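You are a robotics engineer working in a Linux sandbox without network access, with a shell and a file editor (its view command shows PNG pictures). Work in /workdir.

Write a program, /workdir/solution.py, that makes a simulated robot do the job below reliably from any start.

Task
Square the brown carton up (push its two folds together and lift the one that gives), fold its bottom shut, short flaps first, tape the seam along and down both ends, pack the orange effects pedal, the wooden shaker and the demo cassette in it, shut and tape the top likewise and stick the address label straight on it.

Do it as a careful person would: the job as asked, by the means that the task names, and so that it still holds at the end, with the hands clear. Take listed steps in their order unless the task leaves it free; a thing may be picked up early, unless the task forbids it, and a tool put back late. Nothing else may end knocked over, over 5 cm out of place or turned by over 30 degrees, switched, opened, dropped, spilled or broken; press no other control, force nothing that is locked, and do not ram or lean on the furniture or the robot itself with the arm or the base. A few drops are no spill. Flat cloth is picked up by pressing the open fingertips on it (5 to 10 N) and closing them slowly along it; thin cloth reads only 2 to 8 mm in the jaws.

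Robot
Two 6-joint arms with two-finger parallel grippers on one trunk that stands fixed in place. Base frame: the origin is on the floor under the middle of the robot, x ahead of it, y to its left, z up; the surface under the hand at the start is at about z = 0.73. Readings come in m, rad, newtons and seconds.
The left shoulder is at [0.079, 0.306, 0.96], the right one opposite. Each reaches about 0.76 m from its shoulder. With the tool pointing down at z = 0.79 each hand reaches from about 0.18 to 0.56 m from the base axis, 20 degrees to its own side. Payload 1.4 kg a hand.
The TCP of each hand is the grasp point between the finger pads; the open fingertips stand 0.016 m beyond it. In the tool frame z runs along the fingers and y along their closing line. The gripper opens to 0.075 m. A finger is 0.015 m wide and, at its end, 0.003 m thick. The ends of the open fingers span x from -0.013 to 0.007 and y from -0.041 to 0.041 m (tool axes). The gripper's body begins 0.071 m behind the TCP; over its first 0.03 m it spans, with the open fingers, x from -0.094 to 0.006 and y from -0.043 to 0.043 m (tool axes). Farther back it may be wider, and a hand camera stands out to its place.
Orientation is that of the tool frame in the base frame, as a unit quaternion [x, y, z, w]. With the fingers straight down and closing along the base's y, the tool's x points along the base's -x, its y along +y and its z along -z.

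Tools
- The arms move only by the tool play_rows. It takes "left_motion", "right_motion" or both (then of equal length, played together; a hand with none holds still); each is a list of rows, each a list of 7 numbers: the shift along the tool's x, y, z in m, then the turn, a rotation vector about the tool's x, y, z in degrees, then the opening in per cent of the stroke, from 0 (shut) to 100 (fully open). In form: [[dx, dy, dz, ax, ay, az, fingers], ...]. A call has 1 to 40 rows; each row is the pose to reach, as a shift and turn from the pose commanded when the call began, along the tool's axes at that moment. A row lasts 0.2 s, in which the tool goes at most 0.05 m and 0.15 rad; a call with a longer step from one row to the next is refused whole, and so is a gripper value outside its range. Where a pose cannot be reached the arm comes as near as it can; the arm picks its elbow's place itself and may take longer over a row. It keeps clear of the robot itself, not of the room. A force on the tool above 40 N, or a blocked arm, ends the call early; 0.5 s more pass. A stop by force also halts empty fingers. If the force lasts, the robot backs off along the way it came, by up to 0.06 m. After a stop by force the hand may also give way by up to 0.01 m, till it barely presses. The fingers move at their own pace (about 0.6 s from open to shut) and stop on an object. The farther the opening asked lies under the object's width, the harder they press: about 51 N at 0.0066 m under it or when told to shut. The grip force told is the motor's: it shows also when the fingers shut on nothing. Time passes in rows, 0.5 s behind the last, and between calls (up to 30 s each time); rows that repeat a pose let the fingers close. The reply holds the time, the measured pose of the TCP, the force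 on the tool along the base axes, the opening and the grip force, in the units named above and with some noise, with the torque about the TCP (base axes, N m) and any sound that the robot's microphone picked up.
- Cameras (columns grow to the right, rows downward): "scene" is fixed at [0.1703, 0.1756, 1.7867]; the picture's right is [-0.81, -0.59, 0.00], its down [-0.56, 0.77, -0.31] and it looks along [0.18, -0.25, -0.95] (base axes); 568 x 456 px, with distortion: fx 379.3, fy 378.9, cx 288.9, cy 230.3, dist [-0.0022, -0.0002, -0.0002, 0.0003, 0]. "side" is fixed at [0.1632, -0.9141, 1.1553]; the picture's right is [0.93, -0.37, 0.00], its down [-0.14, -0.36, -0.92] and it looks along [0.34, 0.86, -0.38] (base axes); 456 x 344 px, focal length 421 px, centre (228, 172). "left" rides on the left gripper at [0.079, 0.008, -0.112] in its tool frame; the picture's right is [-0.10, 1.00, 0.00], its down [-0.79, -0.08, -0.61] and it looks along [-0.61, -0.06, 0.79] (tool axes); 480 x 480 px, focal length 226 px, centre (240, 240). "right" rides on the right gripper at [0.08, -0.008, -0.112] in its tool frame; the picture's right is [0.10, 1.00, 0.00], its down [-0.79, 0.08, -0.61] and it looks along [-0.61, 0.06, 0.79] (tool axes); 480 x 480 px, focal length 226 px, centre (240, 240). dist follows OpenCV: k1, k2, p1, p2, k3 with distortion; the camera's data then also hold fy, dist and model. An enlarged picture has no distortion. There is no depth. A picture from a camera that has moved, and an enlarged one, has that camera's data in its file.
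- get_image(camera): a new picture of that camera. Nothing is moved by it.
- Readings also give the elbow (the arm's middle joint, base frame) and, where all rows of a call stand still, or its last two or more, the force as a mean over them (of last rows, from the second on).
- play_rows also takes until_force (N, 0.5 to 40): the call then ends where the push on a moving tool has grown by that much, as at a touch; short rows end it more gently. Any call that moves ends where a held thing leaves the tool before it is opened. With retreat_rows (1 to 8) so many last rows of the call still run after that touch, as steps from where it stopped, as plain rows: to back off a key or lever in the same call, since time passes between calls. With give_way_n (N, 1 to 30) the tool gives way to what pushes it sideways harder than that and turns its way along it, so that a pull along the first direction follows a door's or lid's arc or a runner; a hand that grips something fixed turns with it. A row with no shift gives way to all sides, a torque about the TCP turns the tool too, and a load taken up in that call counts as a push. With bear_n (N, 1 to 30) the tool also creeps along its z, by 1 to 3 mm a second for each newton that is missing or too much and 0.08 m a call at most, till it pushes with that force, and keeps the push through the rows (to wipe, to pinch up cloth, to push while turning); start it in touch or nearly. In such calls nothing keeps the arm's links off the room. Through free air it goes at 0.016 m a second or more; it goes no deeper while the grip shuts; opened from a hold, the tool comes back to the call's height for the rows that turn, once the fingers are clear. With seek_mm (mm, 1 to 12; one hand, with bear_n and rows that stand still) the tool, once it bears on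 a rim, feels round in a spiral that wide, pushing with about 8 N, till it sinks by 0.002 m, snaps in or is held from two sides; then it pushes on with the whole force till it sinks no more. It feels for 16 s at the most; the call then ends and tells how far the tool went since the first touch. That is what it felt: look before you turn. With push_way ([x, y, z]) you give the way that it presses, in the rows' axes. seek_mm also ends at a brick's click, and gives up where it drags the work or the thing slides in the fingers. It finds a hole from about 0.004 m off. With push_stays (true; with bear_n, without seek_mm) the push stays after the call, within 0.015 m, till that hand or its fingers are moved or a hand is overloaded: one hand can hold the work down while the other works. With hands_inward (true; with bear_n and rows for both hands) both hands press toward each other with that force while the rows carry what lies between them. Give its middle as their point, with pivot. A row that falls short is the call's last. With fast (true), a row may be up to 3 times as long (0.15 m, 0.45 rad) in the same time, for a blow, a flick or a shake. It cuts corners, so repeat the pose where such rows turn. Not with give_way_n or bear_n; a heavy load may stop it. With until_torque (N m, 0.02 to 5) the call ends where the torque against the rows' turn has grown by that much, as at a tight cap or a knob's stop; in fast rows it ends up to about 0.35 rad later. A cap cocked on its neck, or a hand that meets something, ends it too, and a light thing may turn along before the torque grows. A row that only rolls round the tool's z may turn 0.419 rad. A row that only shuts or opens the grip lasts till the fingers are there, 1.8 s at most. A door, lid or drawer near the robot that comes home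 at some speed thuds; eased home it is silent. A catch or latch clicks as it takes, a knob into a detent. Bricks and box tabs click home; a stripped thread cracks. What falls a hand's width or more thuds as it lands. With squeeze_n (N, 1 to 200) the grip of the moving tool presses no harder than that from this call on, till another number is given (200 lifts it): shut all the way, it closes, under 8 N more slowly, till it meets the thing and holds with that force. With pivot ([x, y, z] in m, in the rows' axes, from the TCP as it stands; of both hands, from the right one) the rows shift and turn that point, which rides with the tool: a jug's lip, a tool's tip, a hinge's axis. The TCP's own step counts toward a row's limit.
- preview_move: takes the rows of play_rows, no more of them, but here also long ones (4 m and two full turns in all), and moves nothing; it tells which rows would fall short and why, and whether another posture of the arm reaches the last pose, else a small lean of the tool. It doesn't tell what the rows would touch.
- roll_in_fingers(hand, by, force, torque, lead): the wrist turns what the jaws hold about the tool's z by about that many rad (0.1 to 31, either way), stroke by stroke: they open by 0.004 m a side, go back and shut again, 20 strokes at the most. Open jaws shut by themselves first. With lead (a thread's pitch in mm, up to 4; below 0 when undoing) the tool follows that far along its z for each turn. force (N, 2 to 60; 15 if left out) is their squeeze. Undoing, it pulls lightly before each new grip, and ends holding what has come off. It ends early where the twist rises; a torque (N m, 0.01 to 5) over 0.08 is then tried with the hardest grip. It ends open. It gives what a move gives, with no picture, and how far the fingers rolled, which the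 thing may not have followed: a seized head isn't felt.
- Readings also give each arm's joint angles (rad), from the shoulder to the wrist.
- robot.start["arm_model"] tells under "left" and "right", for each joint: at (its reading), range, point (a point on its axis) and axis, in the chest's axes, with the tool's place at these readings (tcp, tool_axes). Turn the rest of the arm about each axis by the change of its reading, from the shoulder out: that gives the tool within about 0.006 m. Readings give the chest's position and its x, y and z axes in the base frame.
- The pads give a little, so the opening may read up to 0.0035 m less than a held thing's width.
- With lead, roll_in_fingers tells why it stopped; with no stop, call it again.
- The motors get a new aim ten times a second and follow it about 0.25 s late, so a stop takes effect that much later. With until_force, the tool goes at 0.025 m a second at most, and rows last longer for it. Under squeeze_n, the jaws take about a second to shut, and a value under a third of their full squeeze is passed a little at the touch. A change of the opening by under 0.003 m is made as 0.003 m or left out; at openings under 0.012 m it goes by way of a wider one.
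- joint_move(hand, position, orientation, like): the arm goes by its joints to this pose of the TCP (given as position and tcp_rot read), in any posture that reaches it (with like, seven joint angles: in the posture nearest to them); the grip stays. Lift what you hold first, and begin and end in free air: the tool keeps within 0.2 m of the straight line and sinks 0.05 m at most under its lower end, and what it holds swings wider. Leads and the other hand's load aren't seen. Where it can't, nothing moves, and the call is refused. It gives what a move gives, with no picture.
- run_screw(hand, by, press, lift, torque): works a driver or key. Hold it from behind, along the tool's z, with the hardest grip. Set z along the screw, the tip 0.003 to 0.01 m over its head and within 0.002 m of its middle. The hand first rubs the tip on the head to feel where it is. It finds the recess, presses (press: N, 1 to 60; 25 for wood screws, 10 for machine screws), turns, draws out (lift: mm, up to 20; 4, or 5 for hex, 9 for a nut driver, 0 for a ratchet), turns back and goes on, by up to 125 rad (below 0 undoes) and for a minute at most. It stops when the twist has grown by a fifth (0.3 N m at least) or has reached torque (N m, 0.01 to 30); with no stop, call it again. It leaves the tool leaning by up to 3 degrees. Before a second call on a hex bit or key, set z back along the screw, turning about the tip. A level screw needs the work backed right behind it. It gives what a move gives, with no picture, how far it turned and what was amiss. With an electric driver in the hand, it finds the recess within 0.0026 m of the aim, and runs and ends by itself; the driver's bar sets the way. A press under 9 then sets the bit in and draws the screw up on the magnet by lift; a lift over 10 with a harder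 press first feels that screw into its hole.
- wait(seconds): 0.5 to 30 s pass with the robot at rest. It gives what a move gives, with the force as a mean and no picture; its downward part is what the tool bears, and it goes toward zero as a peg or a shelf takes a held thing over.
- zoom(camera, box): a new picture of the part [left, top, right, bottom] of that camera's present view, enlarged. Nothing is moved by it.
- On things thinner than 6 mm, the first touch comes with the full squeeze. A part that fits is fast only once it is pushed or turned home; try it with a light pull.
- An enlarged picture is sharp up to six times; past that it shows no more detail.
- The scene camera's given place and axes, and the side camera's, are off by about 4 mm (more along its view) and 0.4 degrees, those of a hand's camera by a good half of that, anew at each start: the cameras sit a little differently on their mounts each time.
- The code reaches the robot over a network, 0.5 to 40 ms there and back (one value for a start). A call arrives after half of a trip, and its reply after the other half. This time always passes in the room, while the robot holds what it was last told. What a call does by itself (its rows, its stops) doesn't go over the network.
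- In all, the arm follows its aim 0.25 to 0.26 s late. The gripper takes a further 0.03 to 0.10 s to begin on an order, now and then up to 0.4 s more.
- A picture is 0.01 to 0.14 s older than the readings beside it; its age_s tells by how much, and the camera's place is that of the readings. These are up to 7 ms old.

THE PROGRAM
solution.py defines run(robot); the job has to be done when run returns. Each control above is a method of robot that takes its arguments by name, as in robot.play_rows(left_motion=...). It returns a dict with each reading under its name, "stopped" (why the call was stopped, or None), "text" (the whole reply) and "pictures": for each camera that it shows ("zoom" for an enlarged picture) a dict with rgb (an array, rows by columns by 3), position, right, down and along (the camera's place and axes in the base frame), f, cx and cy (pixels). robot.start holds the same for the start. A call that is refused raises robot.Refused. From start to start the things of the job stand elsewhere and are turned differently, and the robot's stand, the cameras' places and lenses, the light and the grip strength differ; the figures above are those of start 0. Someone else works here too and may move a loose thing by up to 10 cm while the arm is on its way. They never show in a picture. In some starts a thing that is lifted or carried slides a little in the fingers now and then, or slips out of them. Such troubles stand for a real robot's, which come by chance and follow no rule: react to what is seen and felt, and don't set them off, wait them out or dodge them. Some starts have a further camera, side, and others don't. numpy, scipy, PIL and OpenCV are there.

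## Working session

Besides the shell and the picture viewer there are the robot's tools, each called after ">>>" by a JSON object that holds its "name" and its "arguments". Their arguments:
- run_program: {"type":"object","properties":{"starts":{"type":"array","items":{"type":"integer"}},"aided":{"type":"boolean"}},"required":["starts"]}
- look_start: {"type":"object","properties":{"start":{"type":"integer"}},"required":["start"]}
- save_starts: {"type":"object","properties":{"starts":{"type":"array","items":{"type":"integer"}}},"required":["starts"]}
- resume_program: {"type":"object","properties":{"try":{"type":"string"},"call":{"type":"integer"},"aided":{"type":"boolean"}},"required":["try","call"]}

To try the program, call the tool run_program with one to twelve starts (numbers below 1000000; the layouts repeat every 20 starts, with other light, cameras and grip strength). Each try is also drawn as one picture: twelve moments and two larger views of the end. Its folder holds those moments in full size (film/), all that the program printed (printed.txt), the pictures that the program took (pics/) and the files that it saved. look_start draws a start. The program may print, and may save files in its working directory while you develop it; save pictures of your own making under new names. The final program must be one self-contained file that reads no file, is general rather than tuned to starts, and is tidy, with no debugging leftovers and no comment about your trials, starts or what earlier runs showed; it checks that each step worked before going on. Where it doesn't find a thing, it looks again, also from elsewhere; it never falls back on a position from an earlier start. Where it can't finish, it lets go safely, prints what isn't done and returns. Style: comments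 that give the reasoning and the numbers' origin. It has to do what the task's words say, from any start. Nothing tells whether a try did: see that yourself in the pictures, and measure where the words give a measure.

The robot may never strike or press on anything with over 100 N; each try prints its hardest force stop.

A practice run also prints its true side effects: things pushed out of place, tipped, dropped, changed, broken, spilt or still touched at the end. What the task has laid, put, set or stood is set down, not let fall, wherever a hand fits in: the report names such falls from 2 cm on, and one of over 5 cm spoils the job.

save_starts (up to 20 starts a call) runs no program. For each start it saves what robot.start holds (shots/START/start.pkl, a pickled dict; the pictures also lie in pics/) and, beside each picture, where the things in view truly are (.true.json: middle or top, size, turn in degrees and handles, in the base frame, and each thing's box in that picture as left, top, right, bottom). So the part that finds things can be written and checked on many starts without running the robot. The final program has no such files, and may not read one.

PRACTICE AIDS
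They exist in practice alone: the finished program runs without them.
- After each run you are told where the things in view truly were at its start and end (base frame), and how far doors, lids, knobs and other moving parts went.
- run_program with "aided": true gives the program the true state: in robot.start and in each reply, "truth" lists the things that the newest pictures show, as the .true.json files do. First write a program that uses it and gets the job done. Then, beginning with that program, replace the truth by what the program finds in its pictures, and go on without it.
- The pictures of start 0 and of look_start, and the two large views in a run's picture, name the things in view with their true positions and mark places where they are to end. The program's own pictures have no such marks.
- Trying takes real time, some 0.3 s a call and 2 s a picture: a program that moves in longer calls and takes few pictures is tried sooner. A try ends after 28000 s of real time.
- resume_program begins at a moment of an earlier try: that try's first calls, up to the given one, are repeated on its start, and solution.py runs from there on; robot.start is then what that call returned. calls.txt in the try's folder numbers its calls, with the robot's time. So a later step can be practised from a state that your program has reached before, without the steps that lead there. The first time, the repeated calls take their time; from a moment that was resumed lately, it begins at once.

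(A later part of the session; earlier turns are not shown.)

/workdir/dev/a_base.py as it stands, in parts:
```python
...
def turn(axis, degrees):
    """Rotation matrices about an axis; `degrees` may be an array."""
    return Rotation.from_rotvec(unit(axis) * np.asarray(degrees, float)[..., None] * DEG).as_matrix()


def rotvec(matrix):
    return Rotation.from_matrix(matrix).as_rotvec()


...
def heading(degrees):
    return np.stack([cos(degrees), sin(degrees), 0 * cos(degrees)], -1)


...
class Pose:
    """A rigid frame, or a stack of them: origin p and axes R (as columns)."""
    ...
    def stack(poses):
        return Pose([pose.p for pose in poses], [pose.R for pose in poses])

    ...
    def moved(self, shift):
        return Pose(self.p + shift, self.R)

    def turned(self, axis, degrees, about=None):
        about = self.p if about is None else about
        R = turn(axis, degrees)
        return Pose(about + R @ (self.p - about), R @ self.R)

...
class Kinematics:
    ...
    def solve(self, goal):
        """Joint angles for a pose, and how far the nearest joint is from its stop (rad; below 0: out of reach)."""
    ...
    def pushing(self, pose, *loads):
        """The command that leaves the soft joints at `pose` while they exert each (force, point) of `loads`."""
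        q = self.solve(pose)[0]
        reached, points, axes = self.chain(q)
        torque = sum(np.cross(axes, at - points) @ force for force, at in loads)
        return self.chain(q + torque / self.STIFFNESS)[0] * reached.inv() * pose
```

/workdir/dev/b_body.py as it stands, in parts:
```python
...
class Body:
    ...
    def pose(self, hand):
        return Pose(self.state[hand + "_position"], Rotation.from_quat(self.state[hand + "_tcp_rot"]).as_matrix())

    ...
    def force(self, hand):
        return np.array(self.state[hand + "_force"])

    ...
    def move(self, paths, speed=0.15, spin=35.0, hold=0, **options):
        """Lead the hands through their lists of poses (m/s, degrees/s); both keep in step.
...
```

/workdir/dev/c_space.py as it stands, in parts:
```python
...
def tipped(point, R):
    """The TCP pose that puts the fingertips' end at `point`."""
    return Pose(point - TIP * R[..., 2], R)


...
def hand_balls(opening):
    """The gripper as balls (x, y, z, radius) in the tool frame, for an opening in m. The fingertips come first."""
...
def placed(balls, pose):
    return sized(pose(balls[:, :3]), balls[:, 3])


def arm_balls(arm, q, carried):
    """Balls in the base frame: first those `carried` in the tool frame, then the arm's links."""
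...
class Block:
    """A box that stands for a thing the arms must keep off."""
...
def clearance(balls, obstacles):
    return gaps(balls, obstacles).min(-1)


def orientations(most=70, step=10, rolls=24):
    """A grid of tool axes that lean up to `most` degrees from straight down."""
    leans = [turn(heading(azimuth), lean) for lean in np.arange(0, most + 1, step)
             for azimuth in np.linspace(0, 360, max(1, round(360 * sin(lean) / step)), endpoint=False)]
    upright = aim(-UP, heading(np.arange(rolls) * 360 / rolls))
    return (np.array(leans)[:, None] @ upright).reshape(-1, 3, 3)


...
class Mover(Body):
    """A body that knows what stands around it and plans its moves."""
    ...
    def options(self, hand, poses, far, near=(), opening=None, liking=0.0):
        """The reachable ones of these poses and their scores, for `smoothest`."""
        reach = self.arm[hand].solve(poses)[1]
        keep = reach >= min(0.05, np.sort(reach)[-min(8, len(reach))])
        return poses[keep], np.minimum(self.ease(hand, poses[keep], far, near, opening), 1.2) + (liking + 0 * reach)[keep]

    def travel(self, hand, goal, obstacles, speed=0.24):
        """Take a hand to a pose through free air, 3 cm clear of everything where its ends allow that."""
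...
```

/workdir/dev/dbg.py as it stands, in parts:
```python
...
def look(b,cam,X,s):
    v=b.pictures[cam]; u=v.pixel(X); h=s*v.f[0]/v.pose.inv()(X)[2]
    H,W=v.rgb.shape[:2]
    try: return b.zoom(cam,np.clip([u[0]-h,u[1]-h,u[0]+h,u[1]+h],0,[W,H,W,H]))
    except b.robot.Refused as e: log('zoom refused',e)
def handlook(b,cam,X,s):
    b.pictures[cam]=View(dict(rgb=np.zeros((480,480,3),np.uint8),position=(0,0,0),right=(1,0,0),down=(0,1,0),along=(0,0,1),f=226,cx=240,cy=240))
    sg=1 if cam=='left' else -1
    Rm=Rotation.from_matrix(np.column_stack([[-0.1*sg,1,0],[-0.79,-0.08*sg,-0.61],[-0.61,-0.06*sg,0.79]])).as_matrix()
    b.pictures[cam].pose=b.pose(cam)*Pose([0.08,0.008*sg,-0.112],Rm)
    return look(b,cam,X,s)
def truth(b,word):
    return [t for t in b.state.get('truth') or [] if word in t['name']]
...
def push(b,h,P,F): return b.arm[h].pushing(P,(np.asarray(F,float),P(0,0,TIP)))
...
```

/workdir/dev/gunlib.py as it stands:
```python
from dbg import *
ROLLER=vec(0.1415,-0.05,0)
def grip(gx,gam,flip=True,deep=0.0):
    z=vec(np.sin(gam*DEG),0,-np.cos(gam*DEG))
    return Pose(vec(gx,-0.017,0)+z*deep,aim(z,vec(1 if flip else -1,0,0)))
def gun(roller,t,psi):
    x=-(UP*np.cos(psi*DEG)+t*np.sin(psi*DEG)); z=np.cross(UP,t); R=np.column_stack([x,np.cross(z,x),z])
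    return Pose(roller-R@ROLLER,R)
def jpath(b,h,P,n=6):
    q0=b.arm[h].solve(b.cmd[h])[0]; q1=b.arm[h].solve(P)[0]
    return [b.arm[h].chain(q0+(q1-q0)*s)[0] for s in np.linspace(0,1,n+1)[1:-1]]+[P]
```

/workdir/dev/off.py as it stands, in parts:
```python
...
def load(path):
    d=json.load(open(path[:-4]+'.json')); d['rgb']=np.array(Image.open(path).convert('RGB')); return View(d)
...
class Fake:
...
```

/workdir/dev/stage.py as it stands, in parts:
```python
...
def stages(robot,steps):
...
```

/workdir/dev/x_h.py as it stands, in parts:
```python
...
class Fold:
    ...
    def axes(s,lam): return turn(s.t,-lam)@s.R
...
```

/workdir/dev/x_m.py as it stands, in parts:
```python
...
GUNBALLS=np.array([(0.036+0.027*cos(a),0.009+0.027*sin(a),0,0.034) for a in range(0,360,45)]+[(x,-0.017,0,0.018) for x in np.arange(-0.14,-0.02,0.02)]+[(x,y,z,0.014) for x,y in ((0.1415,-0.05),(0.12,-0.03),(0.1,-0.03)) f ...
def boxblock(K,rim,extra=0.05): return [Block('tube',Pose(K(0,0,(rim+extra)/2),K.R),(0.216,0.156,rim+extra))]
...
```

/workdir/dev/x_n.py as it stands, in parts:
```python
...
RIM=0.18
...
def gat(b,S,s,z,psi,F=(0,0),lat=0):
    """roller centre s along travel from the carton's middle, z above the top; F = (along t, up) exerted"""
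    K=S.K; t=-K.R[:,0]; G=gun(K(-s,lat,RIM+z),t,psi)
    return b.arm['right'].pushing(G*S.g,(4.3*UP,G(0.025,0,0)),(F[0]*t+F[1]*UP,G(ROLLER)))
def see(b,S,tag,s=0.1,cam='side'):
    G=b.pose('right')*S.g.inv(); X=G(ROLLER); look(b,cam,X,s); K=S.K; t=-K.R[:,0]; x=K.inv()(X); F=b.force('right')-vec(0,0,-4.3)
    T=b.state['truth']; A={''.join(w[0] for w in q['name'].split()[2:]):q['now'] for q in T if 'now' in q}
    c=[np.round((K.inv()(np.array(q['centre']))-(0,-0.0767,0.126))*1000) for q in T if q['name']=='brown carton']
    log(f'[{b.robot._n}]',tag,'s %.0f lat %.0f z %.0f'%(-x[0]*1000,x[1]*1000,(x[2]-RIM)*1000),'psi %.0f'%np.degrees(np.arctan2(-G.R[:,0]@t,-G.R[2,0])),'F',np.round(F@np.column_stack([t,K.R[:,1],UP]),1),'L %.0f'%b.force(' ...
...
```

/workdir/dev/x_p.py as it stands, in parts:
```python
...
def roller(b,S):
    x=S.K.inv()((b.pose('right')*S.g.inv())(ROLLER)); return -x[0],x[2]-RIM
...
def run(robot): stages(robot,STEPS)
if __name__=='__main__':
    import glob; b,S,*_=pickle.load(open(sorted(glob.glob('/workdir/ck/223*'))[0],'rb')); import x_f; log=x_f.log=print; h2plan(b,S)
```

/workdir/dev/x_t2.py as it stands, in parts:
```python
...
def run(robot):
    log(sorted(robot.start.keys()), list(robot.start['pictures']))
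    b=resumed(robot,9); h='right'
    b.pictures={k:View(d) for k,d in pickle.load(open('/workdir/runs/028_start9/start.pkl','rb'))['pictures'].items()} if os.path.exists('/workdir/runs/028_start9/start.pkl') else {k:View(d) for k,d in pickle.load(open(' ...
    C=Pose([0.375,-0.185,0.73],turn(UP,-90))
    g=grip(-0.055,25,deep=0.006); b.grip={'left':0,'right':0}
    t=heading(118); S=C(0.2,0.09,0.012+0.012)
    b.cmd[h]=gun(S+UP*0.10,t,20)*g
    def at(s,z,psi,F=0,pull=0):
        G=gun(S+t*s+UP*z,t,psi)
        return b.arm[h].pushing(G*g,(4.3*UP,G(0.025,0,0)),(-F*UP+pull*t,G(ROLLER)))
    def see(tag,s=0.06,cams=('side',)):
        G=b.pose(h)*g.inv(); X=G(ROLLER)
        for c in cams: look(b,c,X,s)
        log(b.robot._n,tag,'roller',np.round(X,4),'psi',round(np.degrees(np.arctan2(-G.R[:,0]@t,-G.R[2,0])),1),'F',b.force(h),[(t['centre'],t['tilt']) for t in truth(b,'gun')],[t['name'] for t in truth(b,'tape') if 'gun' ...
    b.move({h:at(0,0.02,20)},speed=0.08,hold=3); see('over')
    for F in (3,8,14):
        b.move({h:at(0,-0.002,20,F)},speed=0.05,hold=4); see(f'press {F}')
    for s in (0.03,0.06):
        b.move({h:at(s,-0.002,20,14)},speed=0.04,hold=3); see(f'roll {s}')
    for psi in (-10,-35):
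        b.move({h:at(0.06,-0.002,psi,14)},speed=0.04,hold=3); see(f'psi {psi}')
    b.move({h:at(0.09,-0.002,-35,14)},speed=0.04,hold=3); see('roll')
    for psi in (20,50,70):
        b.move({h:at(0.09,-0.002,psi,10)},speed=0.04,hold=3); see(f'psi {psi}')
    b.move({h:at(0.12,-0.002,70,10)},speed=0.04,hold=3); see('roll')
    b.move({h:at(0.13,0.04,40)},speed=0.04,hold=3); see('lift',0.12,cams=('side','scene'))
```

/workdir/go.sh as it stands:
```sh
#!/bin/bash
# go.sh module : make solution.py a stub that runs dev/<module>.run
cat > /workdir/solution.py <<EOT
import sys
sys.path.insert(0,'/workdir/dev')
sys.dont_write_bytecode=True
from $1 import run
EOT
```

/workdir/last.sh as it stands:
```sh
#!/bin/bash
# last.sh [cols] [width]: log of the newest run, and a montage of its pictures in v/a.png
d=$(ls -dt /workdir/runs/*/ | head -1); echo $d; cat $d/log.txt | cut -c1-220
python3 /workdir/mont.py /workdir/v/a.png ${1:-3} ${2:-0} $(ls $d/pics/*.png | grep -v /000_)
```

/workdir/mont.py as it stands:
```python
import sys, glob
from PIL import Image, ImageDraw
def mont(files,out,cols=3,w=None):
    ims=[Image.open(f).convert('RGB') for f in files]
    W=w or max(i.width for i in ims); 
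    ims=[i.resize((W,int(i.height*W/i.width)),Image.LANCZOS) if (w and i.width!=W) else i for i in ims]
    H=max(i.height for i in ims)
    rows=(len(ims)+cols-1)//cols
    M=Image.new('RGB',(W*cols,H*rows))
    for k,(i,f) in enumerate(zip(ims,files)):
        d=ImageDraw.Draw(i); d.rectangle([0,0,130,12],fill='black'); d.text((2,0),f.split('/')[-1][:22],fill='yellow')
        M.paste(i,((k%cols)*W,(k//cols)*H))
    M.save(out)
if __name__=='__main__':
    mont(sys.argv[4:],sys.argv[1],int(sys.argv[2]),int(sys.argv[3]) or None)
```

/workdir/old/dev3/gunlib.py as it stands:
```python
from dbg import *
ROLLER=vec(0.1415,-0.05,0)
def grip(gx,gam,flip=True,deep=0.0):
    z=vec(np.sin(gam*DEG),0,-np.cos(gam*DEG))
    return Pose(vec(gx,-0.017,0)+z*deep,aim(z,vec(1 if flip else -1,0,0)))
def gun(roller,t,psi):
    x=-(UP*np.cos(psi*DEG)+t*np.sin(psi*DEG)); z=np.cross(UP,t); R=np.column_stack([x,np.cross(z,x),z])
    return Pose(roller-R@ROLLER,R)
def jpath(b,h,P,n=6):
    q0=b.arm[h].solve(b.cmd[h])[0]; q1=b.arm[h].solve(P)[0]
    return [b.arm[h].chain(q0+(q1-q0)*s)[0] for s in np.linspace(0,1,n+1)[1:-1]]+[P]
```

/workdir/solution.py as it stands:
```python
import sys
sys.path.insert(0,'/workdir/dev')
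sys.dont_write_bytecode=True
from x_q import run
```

```bash
cd /workdir; ./last.sh 4 380
```

```text
/workdir/runs/051_start9/
resume /workdir/ck/274.60_1.2584_1.3215.pkl 274.60_1.2585_1.3216
[3] psi 48 s 116 lat 2 z -53 psi 48 F [4.  0.8 0.2] L 15 90.3 89.9 [-0.  3.  1.] 
[6] psi 40 s 117 lat 3 z -52 psi 40 F [ 3.8 -0.1  1.2] L 15 90.3 89.9 [-0.  3.  0.] 
[9] psi 33 s 121 lat 4 z -51 psi 33 F [ 4.3 -0.3  0.4] L 16 90.3 89.9 [-0.  3.  0.] 
[12] psi 26 s 123 lat 6 z -49 psi 25 F [4.6 0.5 1.7] L 15 90.3 89.9 [-0.  3.  0.] 
[15] away s 135 lat -0 z -45 psi 30 F [0.1 0.1 0.4] L 16 90.3 89.9 [-0.  3.  1.] 
[18] away s 165 lat 2 z -29 psi 30 F [-0.8 -0.7  0.1] L 15 90.3 89.9 [-0.  3.  1.] 
[21] away s 121 lat -31 z 13 psi 42 F [-11.4  -3.8  -9.6] L 13 90.2 89.9 [ 5. 19. 12.] 
MARK cut call 249 t=290
```

View /workdir/v/a.png

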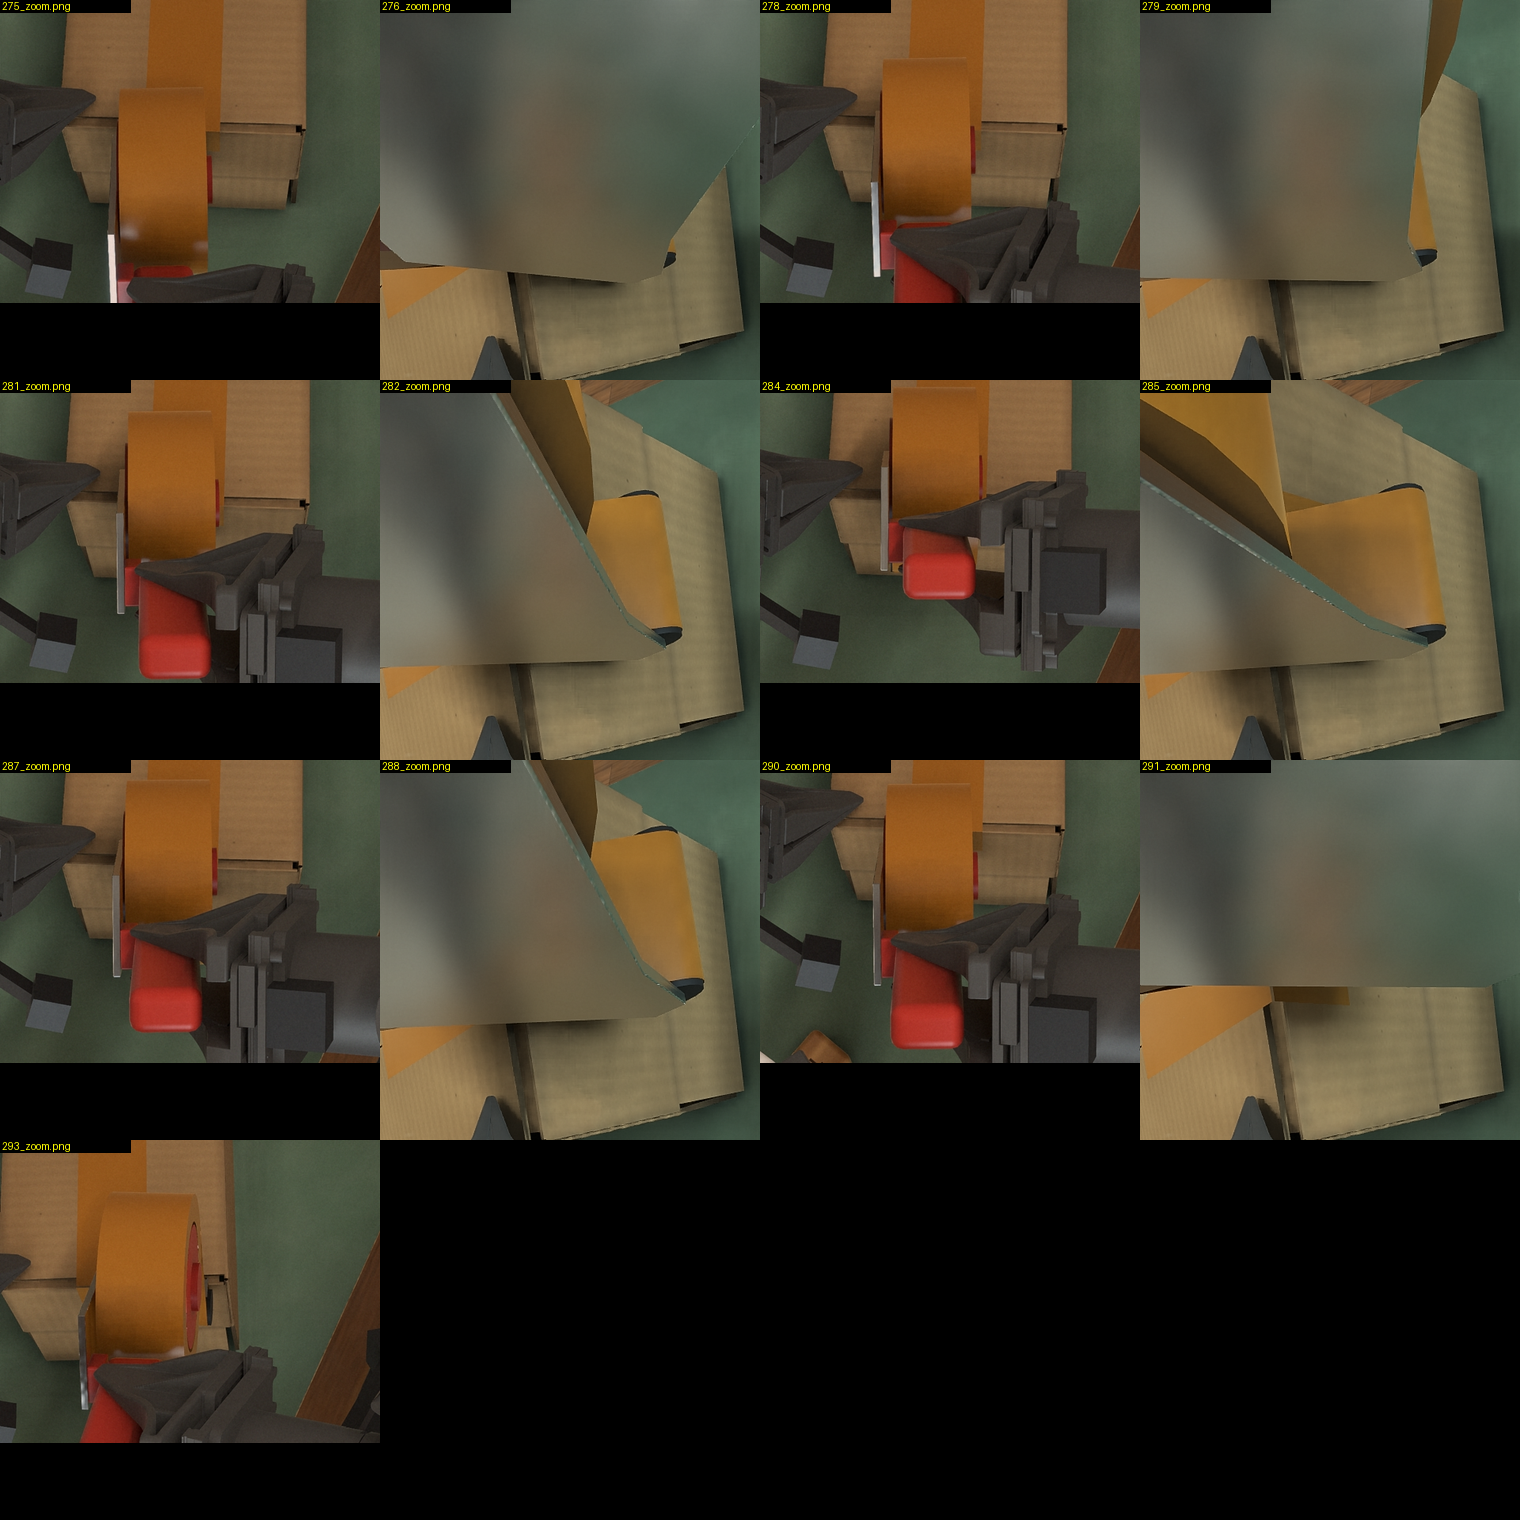

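```bash
cd /workdir; cat > dev/x_q.py <<'E'
from x_p import *
def cut(b,S):
    go=lambda *a,hold=2,**k: b.move({'right':gat(b,S,*a,**k)},speed=0.04,spin=15,hold=hold)
    s,z=roller(b,S); X=S.K(-0.11,0,RIM-0.04)
    for psi in (45,33):
        go(s,z,psi,(-3,0))
    see(b,S,f'psi {psi}',0.1,'scene')
    go(s+0.03,z,45); go(s+0.05,z,50,lat=-0.04); see(b,S,'away',0.12,'scene'); handlook(b,'left',X,0.08)
    go(s+0.05,z+0.02,50,lat=-0.09); see(b,S,'away',0.12,'scene'); handlook(b,'left',X,0.08); look(b,'side',X,0.15)
STEPS=STEPS+[cut]
def run(robot): stages(robot,STEPS)
E
sed -i 's/^python3 .*/python3 \/workdir\/mont.py \/workdir\/v\/a.png ${1:-3} ${2:-0} $(ls $d\/pics\/*.png | grep -v \/000_)/' last.sh
```

```text
(no output)
```

>>> {"name": "resume_program", "arguments": {"try": "050_start9", "call": 228, "aided": true}}

```text
start 9: the program ran to its end; ended at 288 s after 12 calls; force stops 0; side effects: pk carton back bottom is still touched; pk gun is still touched; picture: runs/052_start9/film.png
truly, at the start (base frame, m): brown carton middle [0.375, -0.185, 0.732], turned -90.0 degrees; orange effects pedal middle [0.564, -0.095, 0.749], turned -102.0 degrees; brown carton inside top [0.33, -0.185, 0.808], turned -90.0 degrees; wooden shaker middle [0.364, 0.108, 0.748], turned -13.0 degrees; demo cassette middle [0.565, -0.26, 0.765], turned -88.0 degrees; address label middle [0.5, 0.055, 0.805], turned -90.0 degrees; woofer middle [0.315, 0.365, 0.759], turned -90.0 degrees; brass thumb nut middle [0.295, 0.463, 0.737], turned -90.0 degrees; brass thumb nut middle [0.35, 0.463, 0.737], turned -90.0 degrees; woofer ring middle [0.315, 0.245, 0.735], turned -90.0 degrees; plywood frame middle [0.49, 0.385, 0.742], turned 0.0 degrees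; brown carton left bottom flap middle [0.29, -0.155, 0.738], turned to 0.0 degrees (shut 90.0, open 0.0); brown carton front bottom flap middle [0.286, -0.185, 0.732], turned to 0.0 degrees (shut 90.0, open 0.0); brown carton left wall middle [0.375, -0.155, 0.738], turned to 2.0 degrees (shut 90.0, open 0.0); brown carton back bottom flap middle [0.286, -0.335, 0.741], turned to 0.0 degrees (shut 90.0, open 0.0); brown carton back wall middle [0.375, -0.335, 0.741], turned to 178.0 degrees (shut 90.0, open 0.0)
truly, at the end (base frame, m): brown carton middle [0.301, -0.207, 0.857], turned -66.0 degrees; orange effects pedal middle [0.565, -0.095, 0.749], turned -102.0 degrees; brown carton inside top [0.371, -0.175, 0.901], turned -66.0 degrees; wooden shaker middle [0.364, 0.108, 0.748], turned -13.0 degrees; demo cassette middle [0.565, -0.26, 0.765], turned -88.0 degrees; address label middle [0.5, 0.055, 0.805], turned -90.0 degrees; brown carton left bottom flap middle [0.343, -0.113, 0.903], turned to 90.4 degrees (shut 90.0, open 0.0); red tape gun middle [0.21, 0.02, 0.99], turned -63.0 degrees; brown carton left wall middle [0.327, -0.078, 0.856], turned to 89.4 degrees (shut 90.0, open 0.0); brown carton back bottom flap middle [0.407, -0.16, 0.907], turned to 89.9 degrees (shut 90.0, open 0.0); brown carton back wall middle [0.441, -0.145, 0.856], turned to 90.6 degrees (shut 90.0, open 0.0); brown carton front bottom flap middle [0.335, -0.191, 0.907], turned to 90.2 degrees (shut 90.0, open 0.0); brown carton left top flap middle [0.327, -0.079, 0.771], turned to 0.4 degrees (shut 90.0, open 0.0); brown carton right bottom flap middle [0.4, -0.238, 0.903], turned to 89.9 degrees (shut 90.0, open 0.0); brown carton back top flap middle [0.44, -0.145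, 0.768], turned to 2.4 degrees (shut 90.0, open 0.0); brown carton right wall middle [0.415, -0.273, 0.857], turned to 89.4 degrees (shut 90.0, open 0.0)
truly, parts that move: brown carton left bottom flap turns from 90 (shut) to 0 (open) degrees: 0 at the start, 0 to 90.4 on the way, 90.4 at the end; brown carton front bottom flap turns from 90 (shut) to 0 (open) degrees: 0 at the start, 0 to 90.3 on the way, 90.2 at the end; brown carton left wall turns from 90 (shut) to 0 (open) degrees: 2 at the start, 2 to 89.4 on the way, 89.4 at the end; brown carton back bottom flap turns from 90 (shut) to 0 (open) degrees: 0 at the start, 0 to 89.9 on the way, 89.9 at the end; brown carton back wall turns from 90 (shut) to 0 (open) degrees: 178 at the start, 90.6 to 178 on the way, 90.6 at the end; brown carton left top flap turns from 90 (shut) to 0 (open) degrees: 0.4 at the start, 0.4 to 0.4 on the way, 0.4 at the end; brown carton right bottom flap turns from 90 (shut) to 0 (open) degrees: 90 at the start, 89.9 to 90 on the way, 89.9 at the end; brown carton back top flap turns from 90 (shut) to 0 (open) degrees: 2.4 at the start, 2.4 to 2.4 on the way, 2.4 at the end
```

```bash
cd /workdir; ./last.sh 3 450
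```

```text
/workdir/runs/052_start9/
resume /workdir/ck/274.60_1.2584_1.3215.pkl 274.60_1.2585_1.3216
[4] psi 33 s 120 lat 4 z -52 psi 33 F [ 3.9 -0.6  0.5] L 16 90.3 89.9 [-0.  3.  0.] 
[7] away s 165 lat -38 z -51 psi 50 F [-0.3  0.2  1.2] L 15 90.3 89.9 [-0.  3.  1.] 
[10] away s 163 lat -70 z -42 psi 51 F [-0.9  0.5 -1.2] L 16 90.3 89.9 [-0.  3.  1.] 
MARK cut call 240 t=288
```

View /workdir/v/a.png

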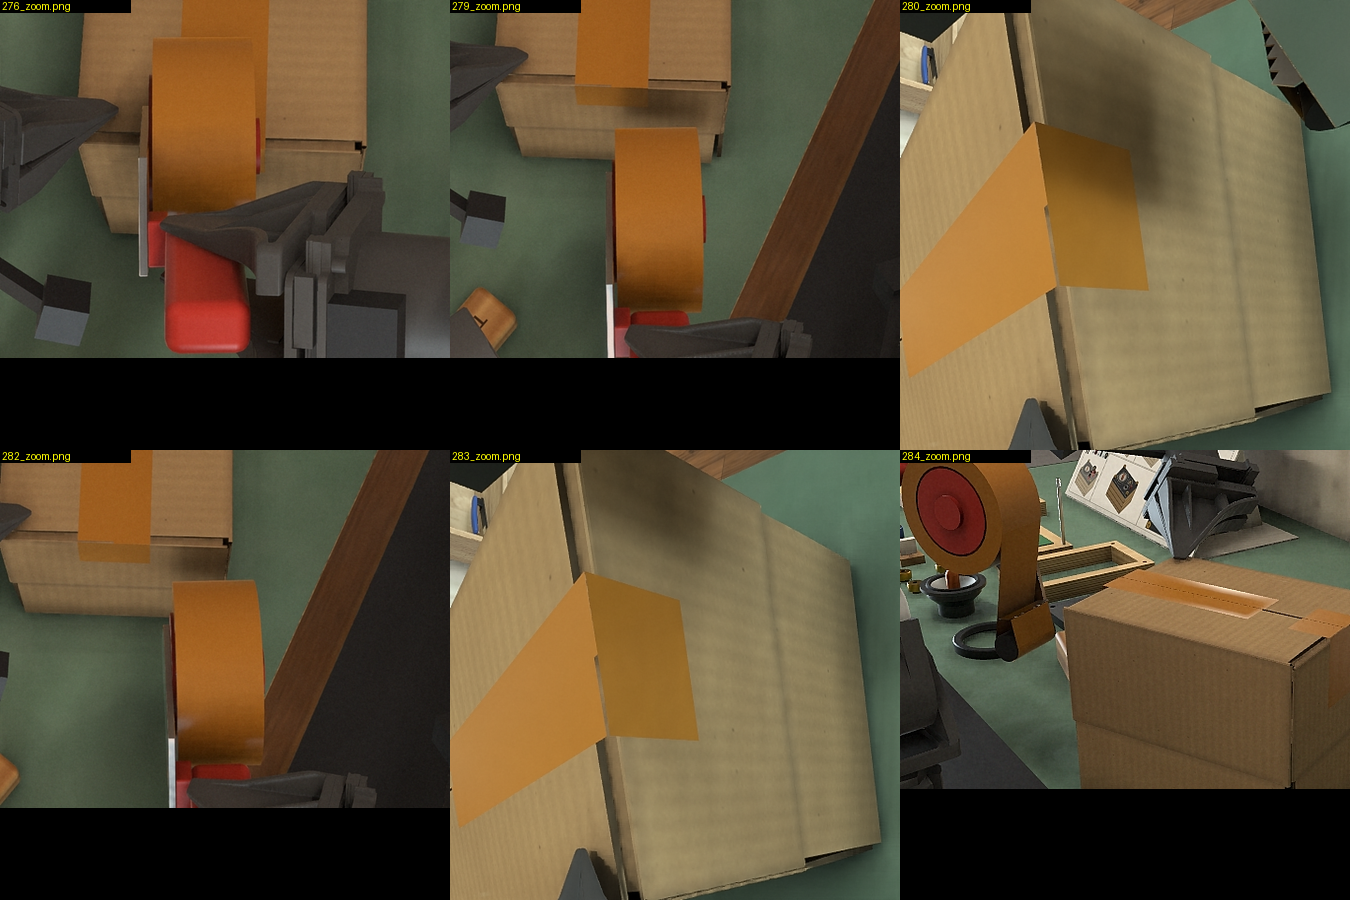

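```bash
cd /workdir
cat > dev/y_tape.py <<'E'
from off import *
from gunlib import *
from x_m import GUNBALLS
b=Mover(Fake(9)); h='right'; arm=b.arm[h]
ST=[(-0.12,-0.055,-5),(-0.11,0.012,-5),(0,0.012,20),(0.11,0.012,50),(0.12,-0.062,50),(0.124,-0.062,35),(0.15,-0.05,45)]
xs=np.arange(0.26,0.62,0.04); ys=np.arange(0.05,-0.31,-0.05)
for rim in (0.18,0.107):
  for gam in (0,15,30):
    g=grip(-0.055,gam,deep=0.006); car=np.vstack([hand_balls(0.022),placed(GUNBALLS,g.inv())])
    print('rim',rim,'gam',gam,'x',xs)
    for y in ys:
        row=[]
        for x in xs:
            hs=np.arange(45,181,15); P=Pose.stack([gun(vec(x,y,0.73+rim+z)+heading(a)*s,heading(a),psi)*g for a in hs for s,z,psi in ST])
            q,m=arm.solve(P); c=clearance(arm_balls(arm,q,car),b.trunk)
            e=np.minimum(m/0.35,c/0.03).reshape(len(hs),-1).min(1); ok=hs[e>0.6]
            row.append(f'{e.max():4.1f}:'+(f'{ok.min():3d}-{ok.max():3d}' if len(ok) else f'  ({hs[e.argmax()]:3d})'))
        if abs(y*20)%2<0.5 or abs(y*20)%2>1.5: print(f'{y:5.2f}',' '.join(row))
E
cd dev; python3 y_tape.py
```

```text
rim 0.18 gam 0 x [0.26 0.3  0.34 0.38 0.42 0.46 0.5  0.54 0.58]
 0.00 -0.2:  ( 90) -0.3:  (105)  0.2:  (105)  0.8:105-105  1.3:105-165  1.4:105-165  1.5:105-150  1.5:120-150  1.4:120-135
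-0.10 -0.1:  ( 90)  0.4:  ( 90)  0.6:  ( 90)  1.0: 90-105  1.4: 90-135  1.5: 90-150  1.5: 90-150  1.4:105-150  1.4:105-135
-0.20 -0.4:  ( 90)  0.2:  ( 90)  0.5:  (105)  0.9: 90-120  1.2: 75-120  1.5: 75-120  1.4: 75-135  1.4: 90-135  1.4: 90-135
-0.30  0.3:  ( 90)  0.3:  ( 75)  0.7:105-105  0.8: 75-105  1.1: 60-105  1.4: 60-105  1.4: 60-120  1.4: 75-120  1.4: 75-120
rim 0.18 gam 15 x [0.26 0.3  0.34 0.38 0.42 0.46 0.5  0.54 0.58]
 0.00 -1.7:  (105) -1.4:  (120) -0.6:  (120)  0.1:  (120)  0.7:120-120  1.3:120-150  1.5:120-135  1.4:120-135  0.9:120-120
-0.10 -0.9:  (105) -0.1:  (105)  0.6:  (105)  0.8:105-105  1.0:105-120  1.5:105-150  1.6:105-135  1.4:105-135  1.4:105-120
-0.20 -0.8:  ( 90)  0.3:  ( 90)  0.7:105-105  0.9: 90-120  1.2: 90-135  1.5: 90-135  1.6: 90-135  1.5: 90-120  1.3:105-120
-0.30  0.2:  ( 90)  0.4:  ( 90)  0.7: 90-105  0.9: 75-120  1.1: 75-120  1.4: 75-120  1.6: 75-120  1.5: 75-120  1.4: 90-105
rim 0.18 gam 30 x [0.26 0.3  0.34 0.38 0.42 0.46 0.5  0.54 0.58]
 0.00 -2.0:  (120) -1.5:  (120) -1.3:  (120) -0.6:  (135)  0.1:  (135)  0.8:135-135 -0.5:  (135) -1.2:  (120) -1.4:  (120)
-0.10 -0.9:  (180) -0.4:  (180) -0.3:  (120)  0.4:  (120)  1.1:120-120  1.3:120-135  1.5:120-120  0.8:120-120 -1.0:  (120)
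-0.20 -1.0:  (165) -0.2:  (105)  0.7:105-105  0.9:105-120  1.3:105-135  1.5:105-120  1.3:105-120  1.3:105-105  0.9:105-105
-0.30 -0.6:  (105)  0.5:  (105)  0.9: 90-105  1.1: 90-120  1.3: 90-120  1.4: 90-120  1.5: 90-105  1.3: 90-105  0.6:  ( 90)
rim 0.107 gam 0 x [0.26 0.3  0.34 0.38 0.42 0.46 0.5  0.54 0.58]
 0.00 -1.0:  ( 90) -0.2:  ( 90) -0.5:  (105)  0.5:  (105)  1.0:105-105  1.1:105-120  1.4:105-135  1.4:120-135  1.4:120-135
-0.10 -1.2:  ( 90) -0.7:  (105)  0.1:  (105)  0.4:  (105)  0.9:105-105  1.1: 90-120  1.2: 90-120  1.3: 90-120  1.3:105-120
-0.20 -0.8:  ( 90) -0.6:  ( 90)  0.4:  (105)  0.4:  (105)  0.6:  (105)  0.9: 90-105  1.1: 75-105  1.2: 75-105  1.3: 90-105
-0.30 -0.4:  ( 90)  0.1:  ( 90)  0.2:  ( 90)  0.3:  ( 90)  0.5:  ( 90)  0.8: 75- 90  1.0: 60- 90  1.1: 75- 90  1.3: 75-105
rim 0.107 gam 15 x [0.26 0.3  0.34 0.38 0.42 0.46 0.5  0.54 0.58]
 0.00 -1.7:  (105) -1.2:  (105) -0.9:  (105) -0.1:  (120)  0.7:120-120  1.2:120-165  1.5:120-150  1.4:120-135  1.4:120-135
-0.10 -1.1:  (105) -1.1:  ( 90) -0.1:  ( 90)  0.8:105-105  1.0:105-120  1.5:105-150  1.5:105-150  1.5:105-135  1.3:105-135
-0.20 -1.0:  ( 90)  0.3:  ( 90)  0.5:  ( 90)  0.9: 90-105  1.2: 90-120  1.5: 90-135  1.5: 90-135  1.4: 90-135  1.3: 90-120
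-0.30  0.4:  ( 75)  0.4:  ( 75)  0.6: 90- 90  0.9: 75-105  1.1: 75-105  1.5: 75-120  1.4: 75-120  1.4: 75-120  1.3: 90-120
rim 0.107 gam 30 x [0.26 0.3  0.34 0.38 0.42 0.46 0.5  0.54 0.58]
 0.00 -1.9:  (120) -1.2:  (120) -0.9:  (120) -0.3:  (120)  0.4:  (120)  0.8:135-135  1.4:135-135  0.1:  (135) -1.0:  (120)
-0.10 -1.5:  (180) -1.1:  (105) -0.3:  (105)  0.5:  (105)  0.8:120-120  1.3:120-150  1.5:120-135  1.4:120-120  1.1:120-120
-0.20 -0.5:  (105) -0.3:  (105) -0.1:  ( 90)  0.9: 90-105  1.0: 90-120  1.5:105-135  1.5:105-135  1.4:105-120  1.3:105-105
-0.30 -0.3:  ( 90)  0.2:  ( 90)  0.8: 90- 90  0.9: 75-105  1.2: 75-120  1.4: 90-120  1.4: 90-120  1.4: 90-105  1.3: 90-105
```

```bash
cd /workdir; cat > dev/x_r.py <<'E'
from x_q import *
def putgun(b,S):
    h='right'; K=S.K; P=G0*S.g
    for a in range(0,40,2):
        Q=P.turned(UP,a)
        if b.arm[h].solve(Q)[1]>0.04: break
    log('turn',a)
    L=b.pose('left'); L=Pose(L.p,L.R); b.move({'left':[L,L.moved(0.06*UP+0.02*K.R[:,1])]},speed=0.08); b.travel('left',HOME['left'],B+boxblock(K,RIM,0))
    b.travel(h,Q.moved(0.08*UP),B0+boxblock(K,RIM,0),speed=0.15)
    b.move({h:b.arm[h].pushing(Q.moved(0.012*UP),(4.3*UP,(Q*S.g.inv())(0.025,0,0)))},speed=0.08,hold=2); st(b,h,'low'); look(b,'side',G0.p,0.15); log(truth(b,'gun'))
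    b.move({h:Q},speed=0.03,hold=2); st(b,h,'down'); b.move({h:[100,100,100,100,Q.moved(0.08*UP)]},speed=0.08); b.load[h]=np.zeros((0,4)); look(b,'side',G0.p,0.15); log(truth(b,'gun'))
    b.travel(h,HOME[h],B+boxblock(K,RIM,0))
LEANS=orientations(50,10,24)
def twisting(options,axes,wanted):
    cost,back=None,[]
    for k,(poses,scores) in enumerate(options):
        own=np.exp(-4*scores)
        if k:
            before=options[k-1][0].R
            D=poses.R[:,None]@before.swapaxes(1,2)[None]
            v=Rotation.from_matrix(D.reshape(-1,3,3)).as_rotvec().reshape(len(own),-1,3)
            tw=v@axes[k]; ang=np.linalg.norm(v,axis=-1)
            total=cost+0.1*ang**2*(1+(ang/0.9)**4)+8*(tw-wanted[k]*DEG)**2
            back.append(total.argmin(1)); own=own+total.min(1)
        cost=own
    chosen=[int(cost.argmin())]
    for table in reversed(back): chosen.insert(0,int(table[chosen[0]]))
    return [o[0][i] for o,i in zip(options,chosen)],[o[1][i] for o,i in zip(options,chosen)]
def plan_flip(b,K,K2,spot,sg):
    A0=Pose(K(0,0,0.118),K.R); A1=Pose(K2(0,0,0.062),K2.R)
    frames=[A0,A0.moved(0.10*UP)]+[spot]*5+[A1.moved(0.13*UP),A1]; tau=sg*np.array([0,0,10,50,90,130,170,180,180.])
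    out={}
    for h,e in (('left',-1),('right',1)):
        o=[]
        for F,t in zip(frames,tau):
            Kc=F*Pose(R=turn(X,t)); box=Block('box',Pose(Kc(0,0,-0.028),Kc.R),(0.216,0.156,0.18))
            Rs=F.R@turn(Y,e*90)@LEANS
            o.append(b.options(h,tipped(F(e*0.108,0,0),Rs),B,[box],0))
        Ps,sc=twisting(o,[F.R[:,0] for F in frames],np.diff(tau,prepend=0))
        tw=np.cumsum([rotvec(Q.R@P.R.T)@F.R[:,0]/DEG for P,Q,F in zip(Ps,Ps[1:],frames[1:])])
        log(h,np.round(sc,1),np.round(tw),'lean',[int(np.degrees(np.arccos(abs(P.R[:,2]@F.R[:,0])))) for P,F in zip(Ps,frames)]); out[h]=Ps
    return out,frames,tau
def flip(b,S):
    K=S.K; K2=Pose((0.39,-0.17,0.73),turn(UP,-80)); spot=Pose((0.44,-0.04,0.99),turn(UP,-90))
    Ps,frames,tau=plan_flip(b,K,K2,spot,SG); E={'left':-1,'right':1}
    b.move({h:[0] for h in HANDS})
    for h in HANDS: b.travel(h,Ps[h][0].moved(E[h]*0.03*K.R[:,0]+0.02*UP),B+boxblock(K,RIM,0))
    def at(h,k,F,w=0.4): return push(b,h,Ps[h][k],-E[h]*F*frames[k].R[:,0]+w*UP)
    def show(tag,k):
        look(b,'side',frames[k].p,0.2); log(tag,[(np.round(t['centre'],3),t['yaw'],t['tilt']) for t in b.state['truth'] if t['name']=='brown carton'],b.force('left'),b.force('right'),'gap %.4f'%np.linalg.norm(b.pose('left')(0,0,TIP)-b.pose('right')(0,0,TIP)))
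    b.move({h:[Ps[h][0].moved(E[h]*0.012*K.R[:,0]),at(h,0,2,0),at(h,0,FS,0)] for h in HANDS},speed=0.04,hold=2); show('squeezed',0)
    for k in range(1,len(frames)):
        b.move({h:at(h,k,FS) for h in HANDS},speed=0.08,spin=30); show(f'tau {tau[k]}',k)
    b.move({h:[Ps[h][-1],Ps[h][-1].moved(E[h]*0.03*K2.R[:,0]+0.02*UP)] for h in HANDS},speed=0.05); show('free',-1)
SG=1; FS=7
STEPS=STEPS+[putgun,flip]
def run(robot): stages(robot,STEPS)
if __name__=='__main__':
    from off import Fake
    import time
    b=Mover(Fake(9)); log=print; K=Pose((0.37,-0.176,0.73),turn(UP,-66)); K2=Pose((0.39,-0.17,0.73),turn(UP,-80))
    for sp in ((0.44,-0.04,0.99),(0.4,-0.1,0.99)):
      for sg in (1,-1):
        t=time.time(); plan_flip(b,K,K2,Pose(sp,turn(UP,-90)),sg); print(sp,sg,time.time()-t)
E
cd dev; python3 x_r.py
```

```text
left [1.2 1.2 1.2 1.2 1.2 1.2 1.2 1.2 0.8] [  0.  10.  51.  90. 131. 174. 186. 187.] lean [40, 40, 40, 29, 29, 20, 20, 20, 30]
right [1.2 0.7 0.8 1.2 1.2 1.2 1.  0.8 0.8] [ -1.  11.  49.  87. 128. 167. 173. 173.] lean [40, 50, 40, 40, 40, 30, 30, 50, 50]
(0.44, -0.04, 0.99) 1 3.0650007724761963
left [1.2 1.2 1.1 1.2 1.2 1.2 1.1 1.1 1.1] [  -1.  -10.  -50.  -91. -131. -169. -177. -177.] lean [30, 20, 20, 20, 29, 40, 50, 50, 50]
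right [1.  0.9 1.1 1.2 1.2 1.2 0.6 0.7 1.1] [   2.   -5.  -44.  -83. -124. -166. -177. -181.] lean [40, 50, 29, 29, 29, 30, 20, 40, 40]
(0.44, -0.04, 0.99) -1 2.9432625770568848
left [1.2 1.2 1.2 1.2 1.2 1.2 1.2 1.2 0.8] [  0.  10.  51.  90. 131. 174. 186. 187.] lean [40, 40, 40, 29, 29, 20, 20, 20, 30]
right [1.1 1.1 0.8 1.2 1.2 1.2 1.  0.8 0.8] [  0.   8.  47.  86. 125. 166. 173. 173.] lean [50, 50, 29, 29, 29, 29, 30, 50, 50]
(0.4, -0.1, 0.99) 1 3.0786006450653076
left [1.2 1.2 1.1 1.2 1.2 1.2 1.1 1.1 1.1] [  -1.  -10.  -50.  -91. -131. -169. -177. -177.] lean [30, 20, 20, 20, 29, 40, 50, 50, 50]
right [1.  0.9 1.1 1.2 1.2 1.2 0.9 0.7 1.1] [   2.   -5.  -44.  -83. -122. -163. -173. -176.] lean [40, 50, 29, 29, 29, 29, 30, 40, 40]
(0.4, -0.1, 0.99) -1 3.074768543243408
```

```bash
cd /workdir; ./go.sh x_r
```

```text
(no output)
```

>>> {"name": "resume_program", "arguments": {"try": "052_start9", "call": 240, "aided": true}}

```text
start 9: the program ran to its end; ended at 354 s after 35 calls; force stops 1, the hardest at 44 N; side effects: pk carton back is still touched; picture: runs/053_start9/film.png
truly, at the start (base frame, m): brown carton middle [0.375, -0.185, 0.732], turned -90.0 degrees; orange effects pedal middle [0.564, -0.095, 0.749], turned -102.0 degrees; brown carton inside top [0.33, -0.185, 0.808], turned -90.0 degrees; wooden shaker middle [0.364, 0.108, 0.748], turned -13.0 degrees; demo cassette middle [0.565, -0.26, 0.765], turned -88.0 degrees; address label middle [0.5, 0.055, 0.805], turned -90.0 degrees; woofer middle [0.315, 0.365, 0.759], turned -90.0 degrees; brass thumb nut middle [0.295, 0.463, 0.737], turned -90.0 degrees; brass thumb nut middle [0.35, 0.463, 0.737], turned -90.0 degrees; woofer ring middle [0.315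, 0.245, 0.735], turned -90.0 degrees; plywood frame middle [0.49, 0.385, 0.742], turned 0.0 degrees; brown carton left bottom flap middle [0.29, -0.155, 0.738], turned to 0.0 degrees (shut 90.0, open 0.0); brown carton front bottom flap middle [0.286, -0.185, 0.732], turned to 0.0 degrees (shut 90.0, open 0.0); brown carton left wall middle [0.375, -0.155, 0.738], turned to 2.0 degrees (shut 90.0, open 0.0); brown carton back bottom flap middle [0.286, -0.335, 0.741], turned to 0.0 degrees (shut 90.0, open 0.0); brown carton back wall middle [0.375, -0.335, 0.741], turned to 178.0 degrees (shut 90.0, open 0.0)
truly, at the end (base frame, m): brown carton middle [0.373, -0.12, 0.732], turned -87.0 degrees; orange effects pedal middle [0.565, -0.095, 0.749], turned -102.0 degrees; brown carton inside top [0.329, -0.122, 0.808], turned -87.0 degrees; wooden shaker middle [0.364, 0.108, 0.748], turned -13.0 degrees; demo cassette middle [0.565, -0.26, 0.765], turned -88.0 degrees; address label middle [0.5, 0.055, 0.805], turned -90.0 degrees; brown carton back wall middle [0.373, -0.121, 0.885], turned to 90.7 degrees (shut 90.0, open 0.0); brown carton right wall middle [0.38, -0.227, 0.809], turned to 89.4 degrees (shut 90.0, open 0.0); brown carton left wall middle [0.367, -0.014, 0.809], turned to 89.4 degrees (shut 90.0, open 0.0); brown carton back top flap middle [0.462, -0.116, 0.885], turned to 1.3 degrees (shut 90.0, open 0.0); brown carton back bottom flap middle [0.323, -0.124, 0.847], turned to 89.8 degrees (shut 90.0, open 0.0); brown carton left bottom flap middle [0.322, -0.055, 0.808], turned to 89.9 degrees (shut 90.0, open 0.0); brown carton left top flap middle [0.452, -0.009, 0.809], turned to 0.7 degrees (shut 90.0, open 0.0); brown carton right top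 flap middle [0.464, -0.222, 0.808], turned to 0.2 degrees (shut 90.0, open 0.0); brown carton right bottom flap middle [0.331, -0.192, 0.809], turned to 89.9 degrees (shut 90.0, open 0.0); brown carton front bottom flap middle [0.323, -0.123, 0.77], turned to 90.2 degrees (shut 90.0, open 0.0)
truly, parts that move: brown carton left bottom flap turns from 90 (shut) to 0 (open) degrees: 0 at the start, 0 to 90.4 on the way, 89.9 at the end; brown carton front bottom flap turns from 90 (shut) to 0 (open) degrees: 0 at the start, 0 to 90.3 on the way, 90.2 at the end; brown carton left wall turns from 90 (shut) to 0 (open) degrees: 2 at the start, 2 to 89.4 on the way, 89.4 at the end; brown carton back bottom flap turns from 90 (shut) to 0 (open) degrees: 0 at the start, 0 to 89.9 on the way, 89.8 at the end; brown carton back wall turns from 90 (shut) to 0 (open) degrees: 178 at the start, 90.6 to 178 on the way, 90.7 at the end; brown carton left top flap turns from 90 (shut) to 0 (open) degrees: 0.4 at the start, 0.4 to 0.7 on the way, 0.7 at the end; brown carton right bottom flap turns from 90 (shut) to 0 (open) degrees: 90 at the start, 89.9 to 90 on the way, 89.9 at the end; brown carton back top flap turns from 90 (shut) to 0 (open) degrees: 2.4 at the start, 1.3 to 2.4 on the way, 1.3 at the end
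```

```bash
cd /workdir; ./last.sh 4 380
```

```text
/workdir/runs/053_start9/
resume /workdir/ck/287.50_1.2585_1.2721.pkl 287.50_1.2585_1.2722
turn 2
[6 t=305] low right: p [ 0.3875 -0.5913  0.7555] lag [ -3.3  11.3 -29. ] rot [ 0.3  5.  -0.7] F [ 0.6 -0.4 -3.9] w 0.0218 q [-0.9   0.76  1.82  0.44  1.34  2.05] 
[{'name': 'red tape gun', 'centre': [0.434, -0.565, 0.76], 'size': [0.307, 0.125, 0.058], 'yaw': 12.0, 'tilt': 0, 'foot_top_z': [0.73, 0.791], 'handles': [[0.346, -0.601, 0.761]]}]
[8 t=307] down right: p [ 0.3889 -0.5916  0.7521] lag [14.6  5.4 -1.1] rot [-0.3 -0.5  0.1] F [-2.2  1.4  6.1] w 0.0218 q [-0.9   0.77  1.81  0.43  1.33  2.04] 
[{'name': 'red tape gun', 'centre': [0.435, -0.566, 0.759], 'size': [0.307, 0.125, 0.058], 'yaw': 12.0, 'tilt': 0, 'foot_top_z': [0.73, 0.788], 'handles': [[0.347, -0.602, 0.759]]}]
MARK putgun call 251 t=315
left [1.2 1.2 1.2 1.2 1.2 1.2 1.2 1.2 0.8] [  0.  10.  51.  90. 131. 174. 186. 187.] lean [39, 39, 40, 29, 29, 20, 20, 20, 30]
right [1.2 0.8 0.8 1.2 1.2 1.2 1.  0.8 0.8] [ -1.  11.  49.  87. 128. 167. 173. 173.] lean [39, 50, 40, 40, 40, 30, 30, 50, 50]
squeezed [(array([ 0.301, -0.211,  0.857]), -65.0, 90)] [-3.1  6.4  0.4] [ 2.2 -5.3 -0.4] gap 0.2137
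tau 0.0 [(array([ 0.3 , -0.21,  0.95]), -65.0, 87)] [-2.9  6.1 -2.2] [ 2.9 -4.1 -0.6] gap 0.2146
tau 10.0 [(array([ 0.472, -0.039,  0.902]), -81.0, 24)] [-2.7  7.4 -2.4] [ 0.2 -8.1 -0.7] gap 0.2162
tau 50.0 [(array([ 0.377, -0.14 ,  0.732]), -86.0, 0)] [-0.3  0.1 -1. ] [ 0.4  0.  -0.6] gap 0.1816
tau 90.0 [(array([ 0.377, -0.14 ,  0.732]), -86.0, 0)] [ 1.  -0.1  0.3] [ 0.2  1.1 -0.5] gap 0.1756
tau 130.0 [(array([ 0.377, -0.14 ,  0.732]), -86.0, 0)] [ 2.  -0.4  0.1] [ 0.4 -0.4 -0.2] gap 0.1745
tau 170.0 [(array([ 0.377, -0.14 ,  0.732]), -86.0, 0)] [-0.1 -0.7  0.4] [ 0.5 -0.2  0.7] gap 0.1719
tau 180.0 [(array([ 0.377, -0.14 ,  0.732]), -86.0, 0)] [ 0.  -0.4  0. ] [-0.6  0.3  1. ] gap 0.1711
  !! call 32: stopped in row 9 (right hand): the force on the tool passed its limit at 44 N (the readings are from after the
tau 180.0 [(array([ 0.379, -0.139,  0.732]), -84.0, 0)] [ 0.8  0.6 -1.3] [ 1.7 -0.9  1.9] gap 0.1490
free [(array([ 0.373, -0.12 ,  0.732]), -87.0, 0)] [ 0.6 -2.5  7.6] [-0.6  0.7 -0.9] gap 0.2497
MARK flip call 275 t=354
```

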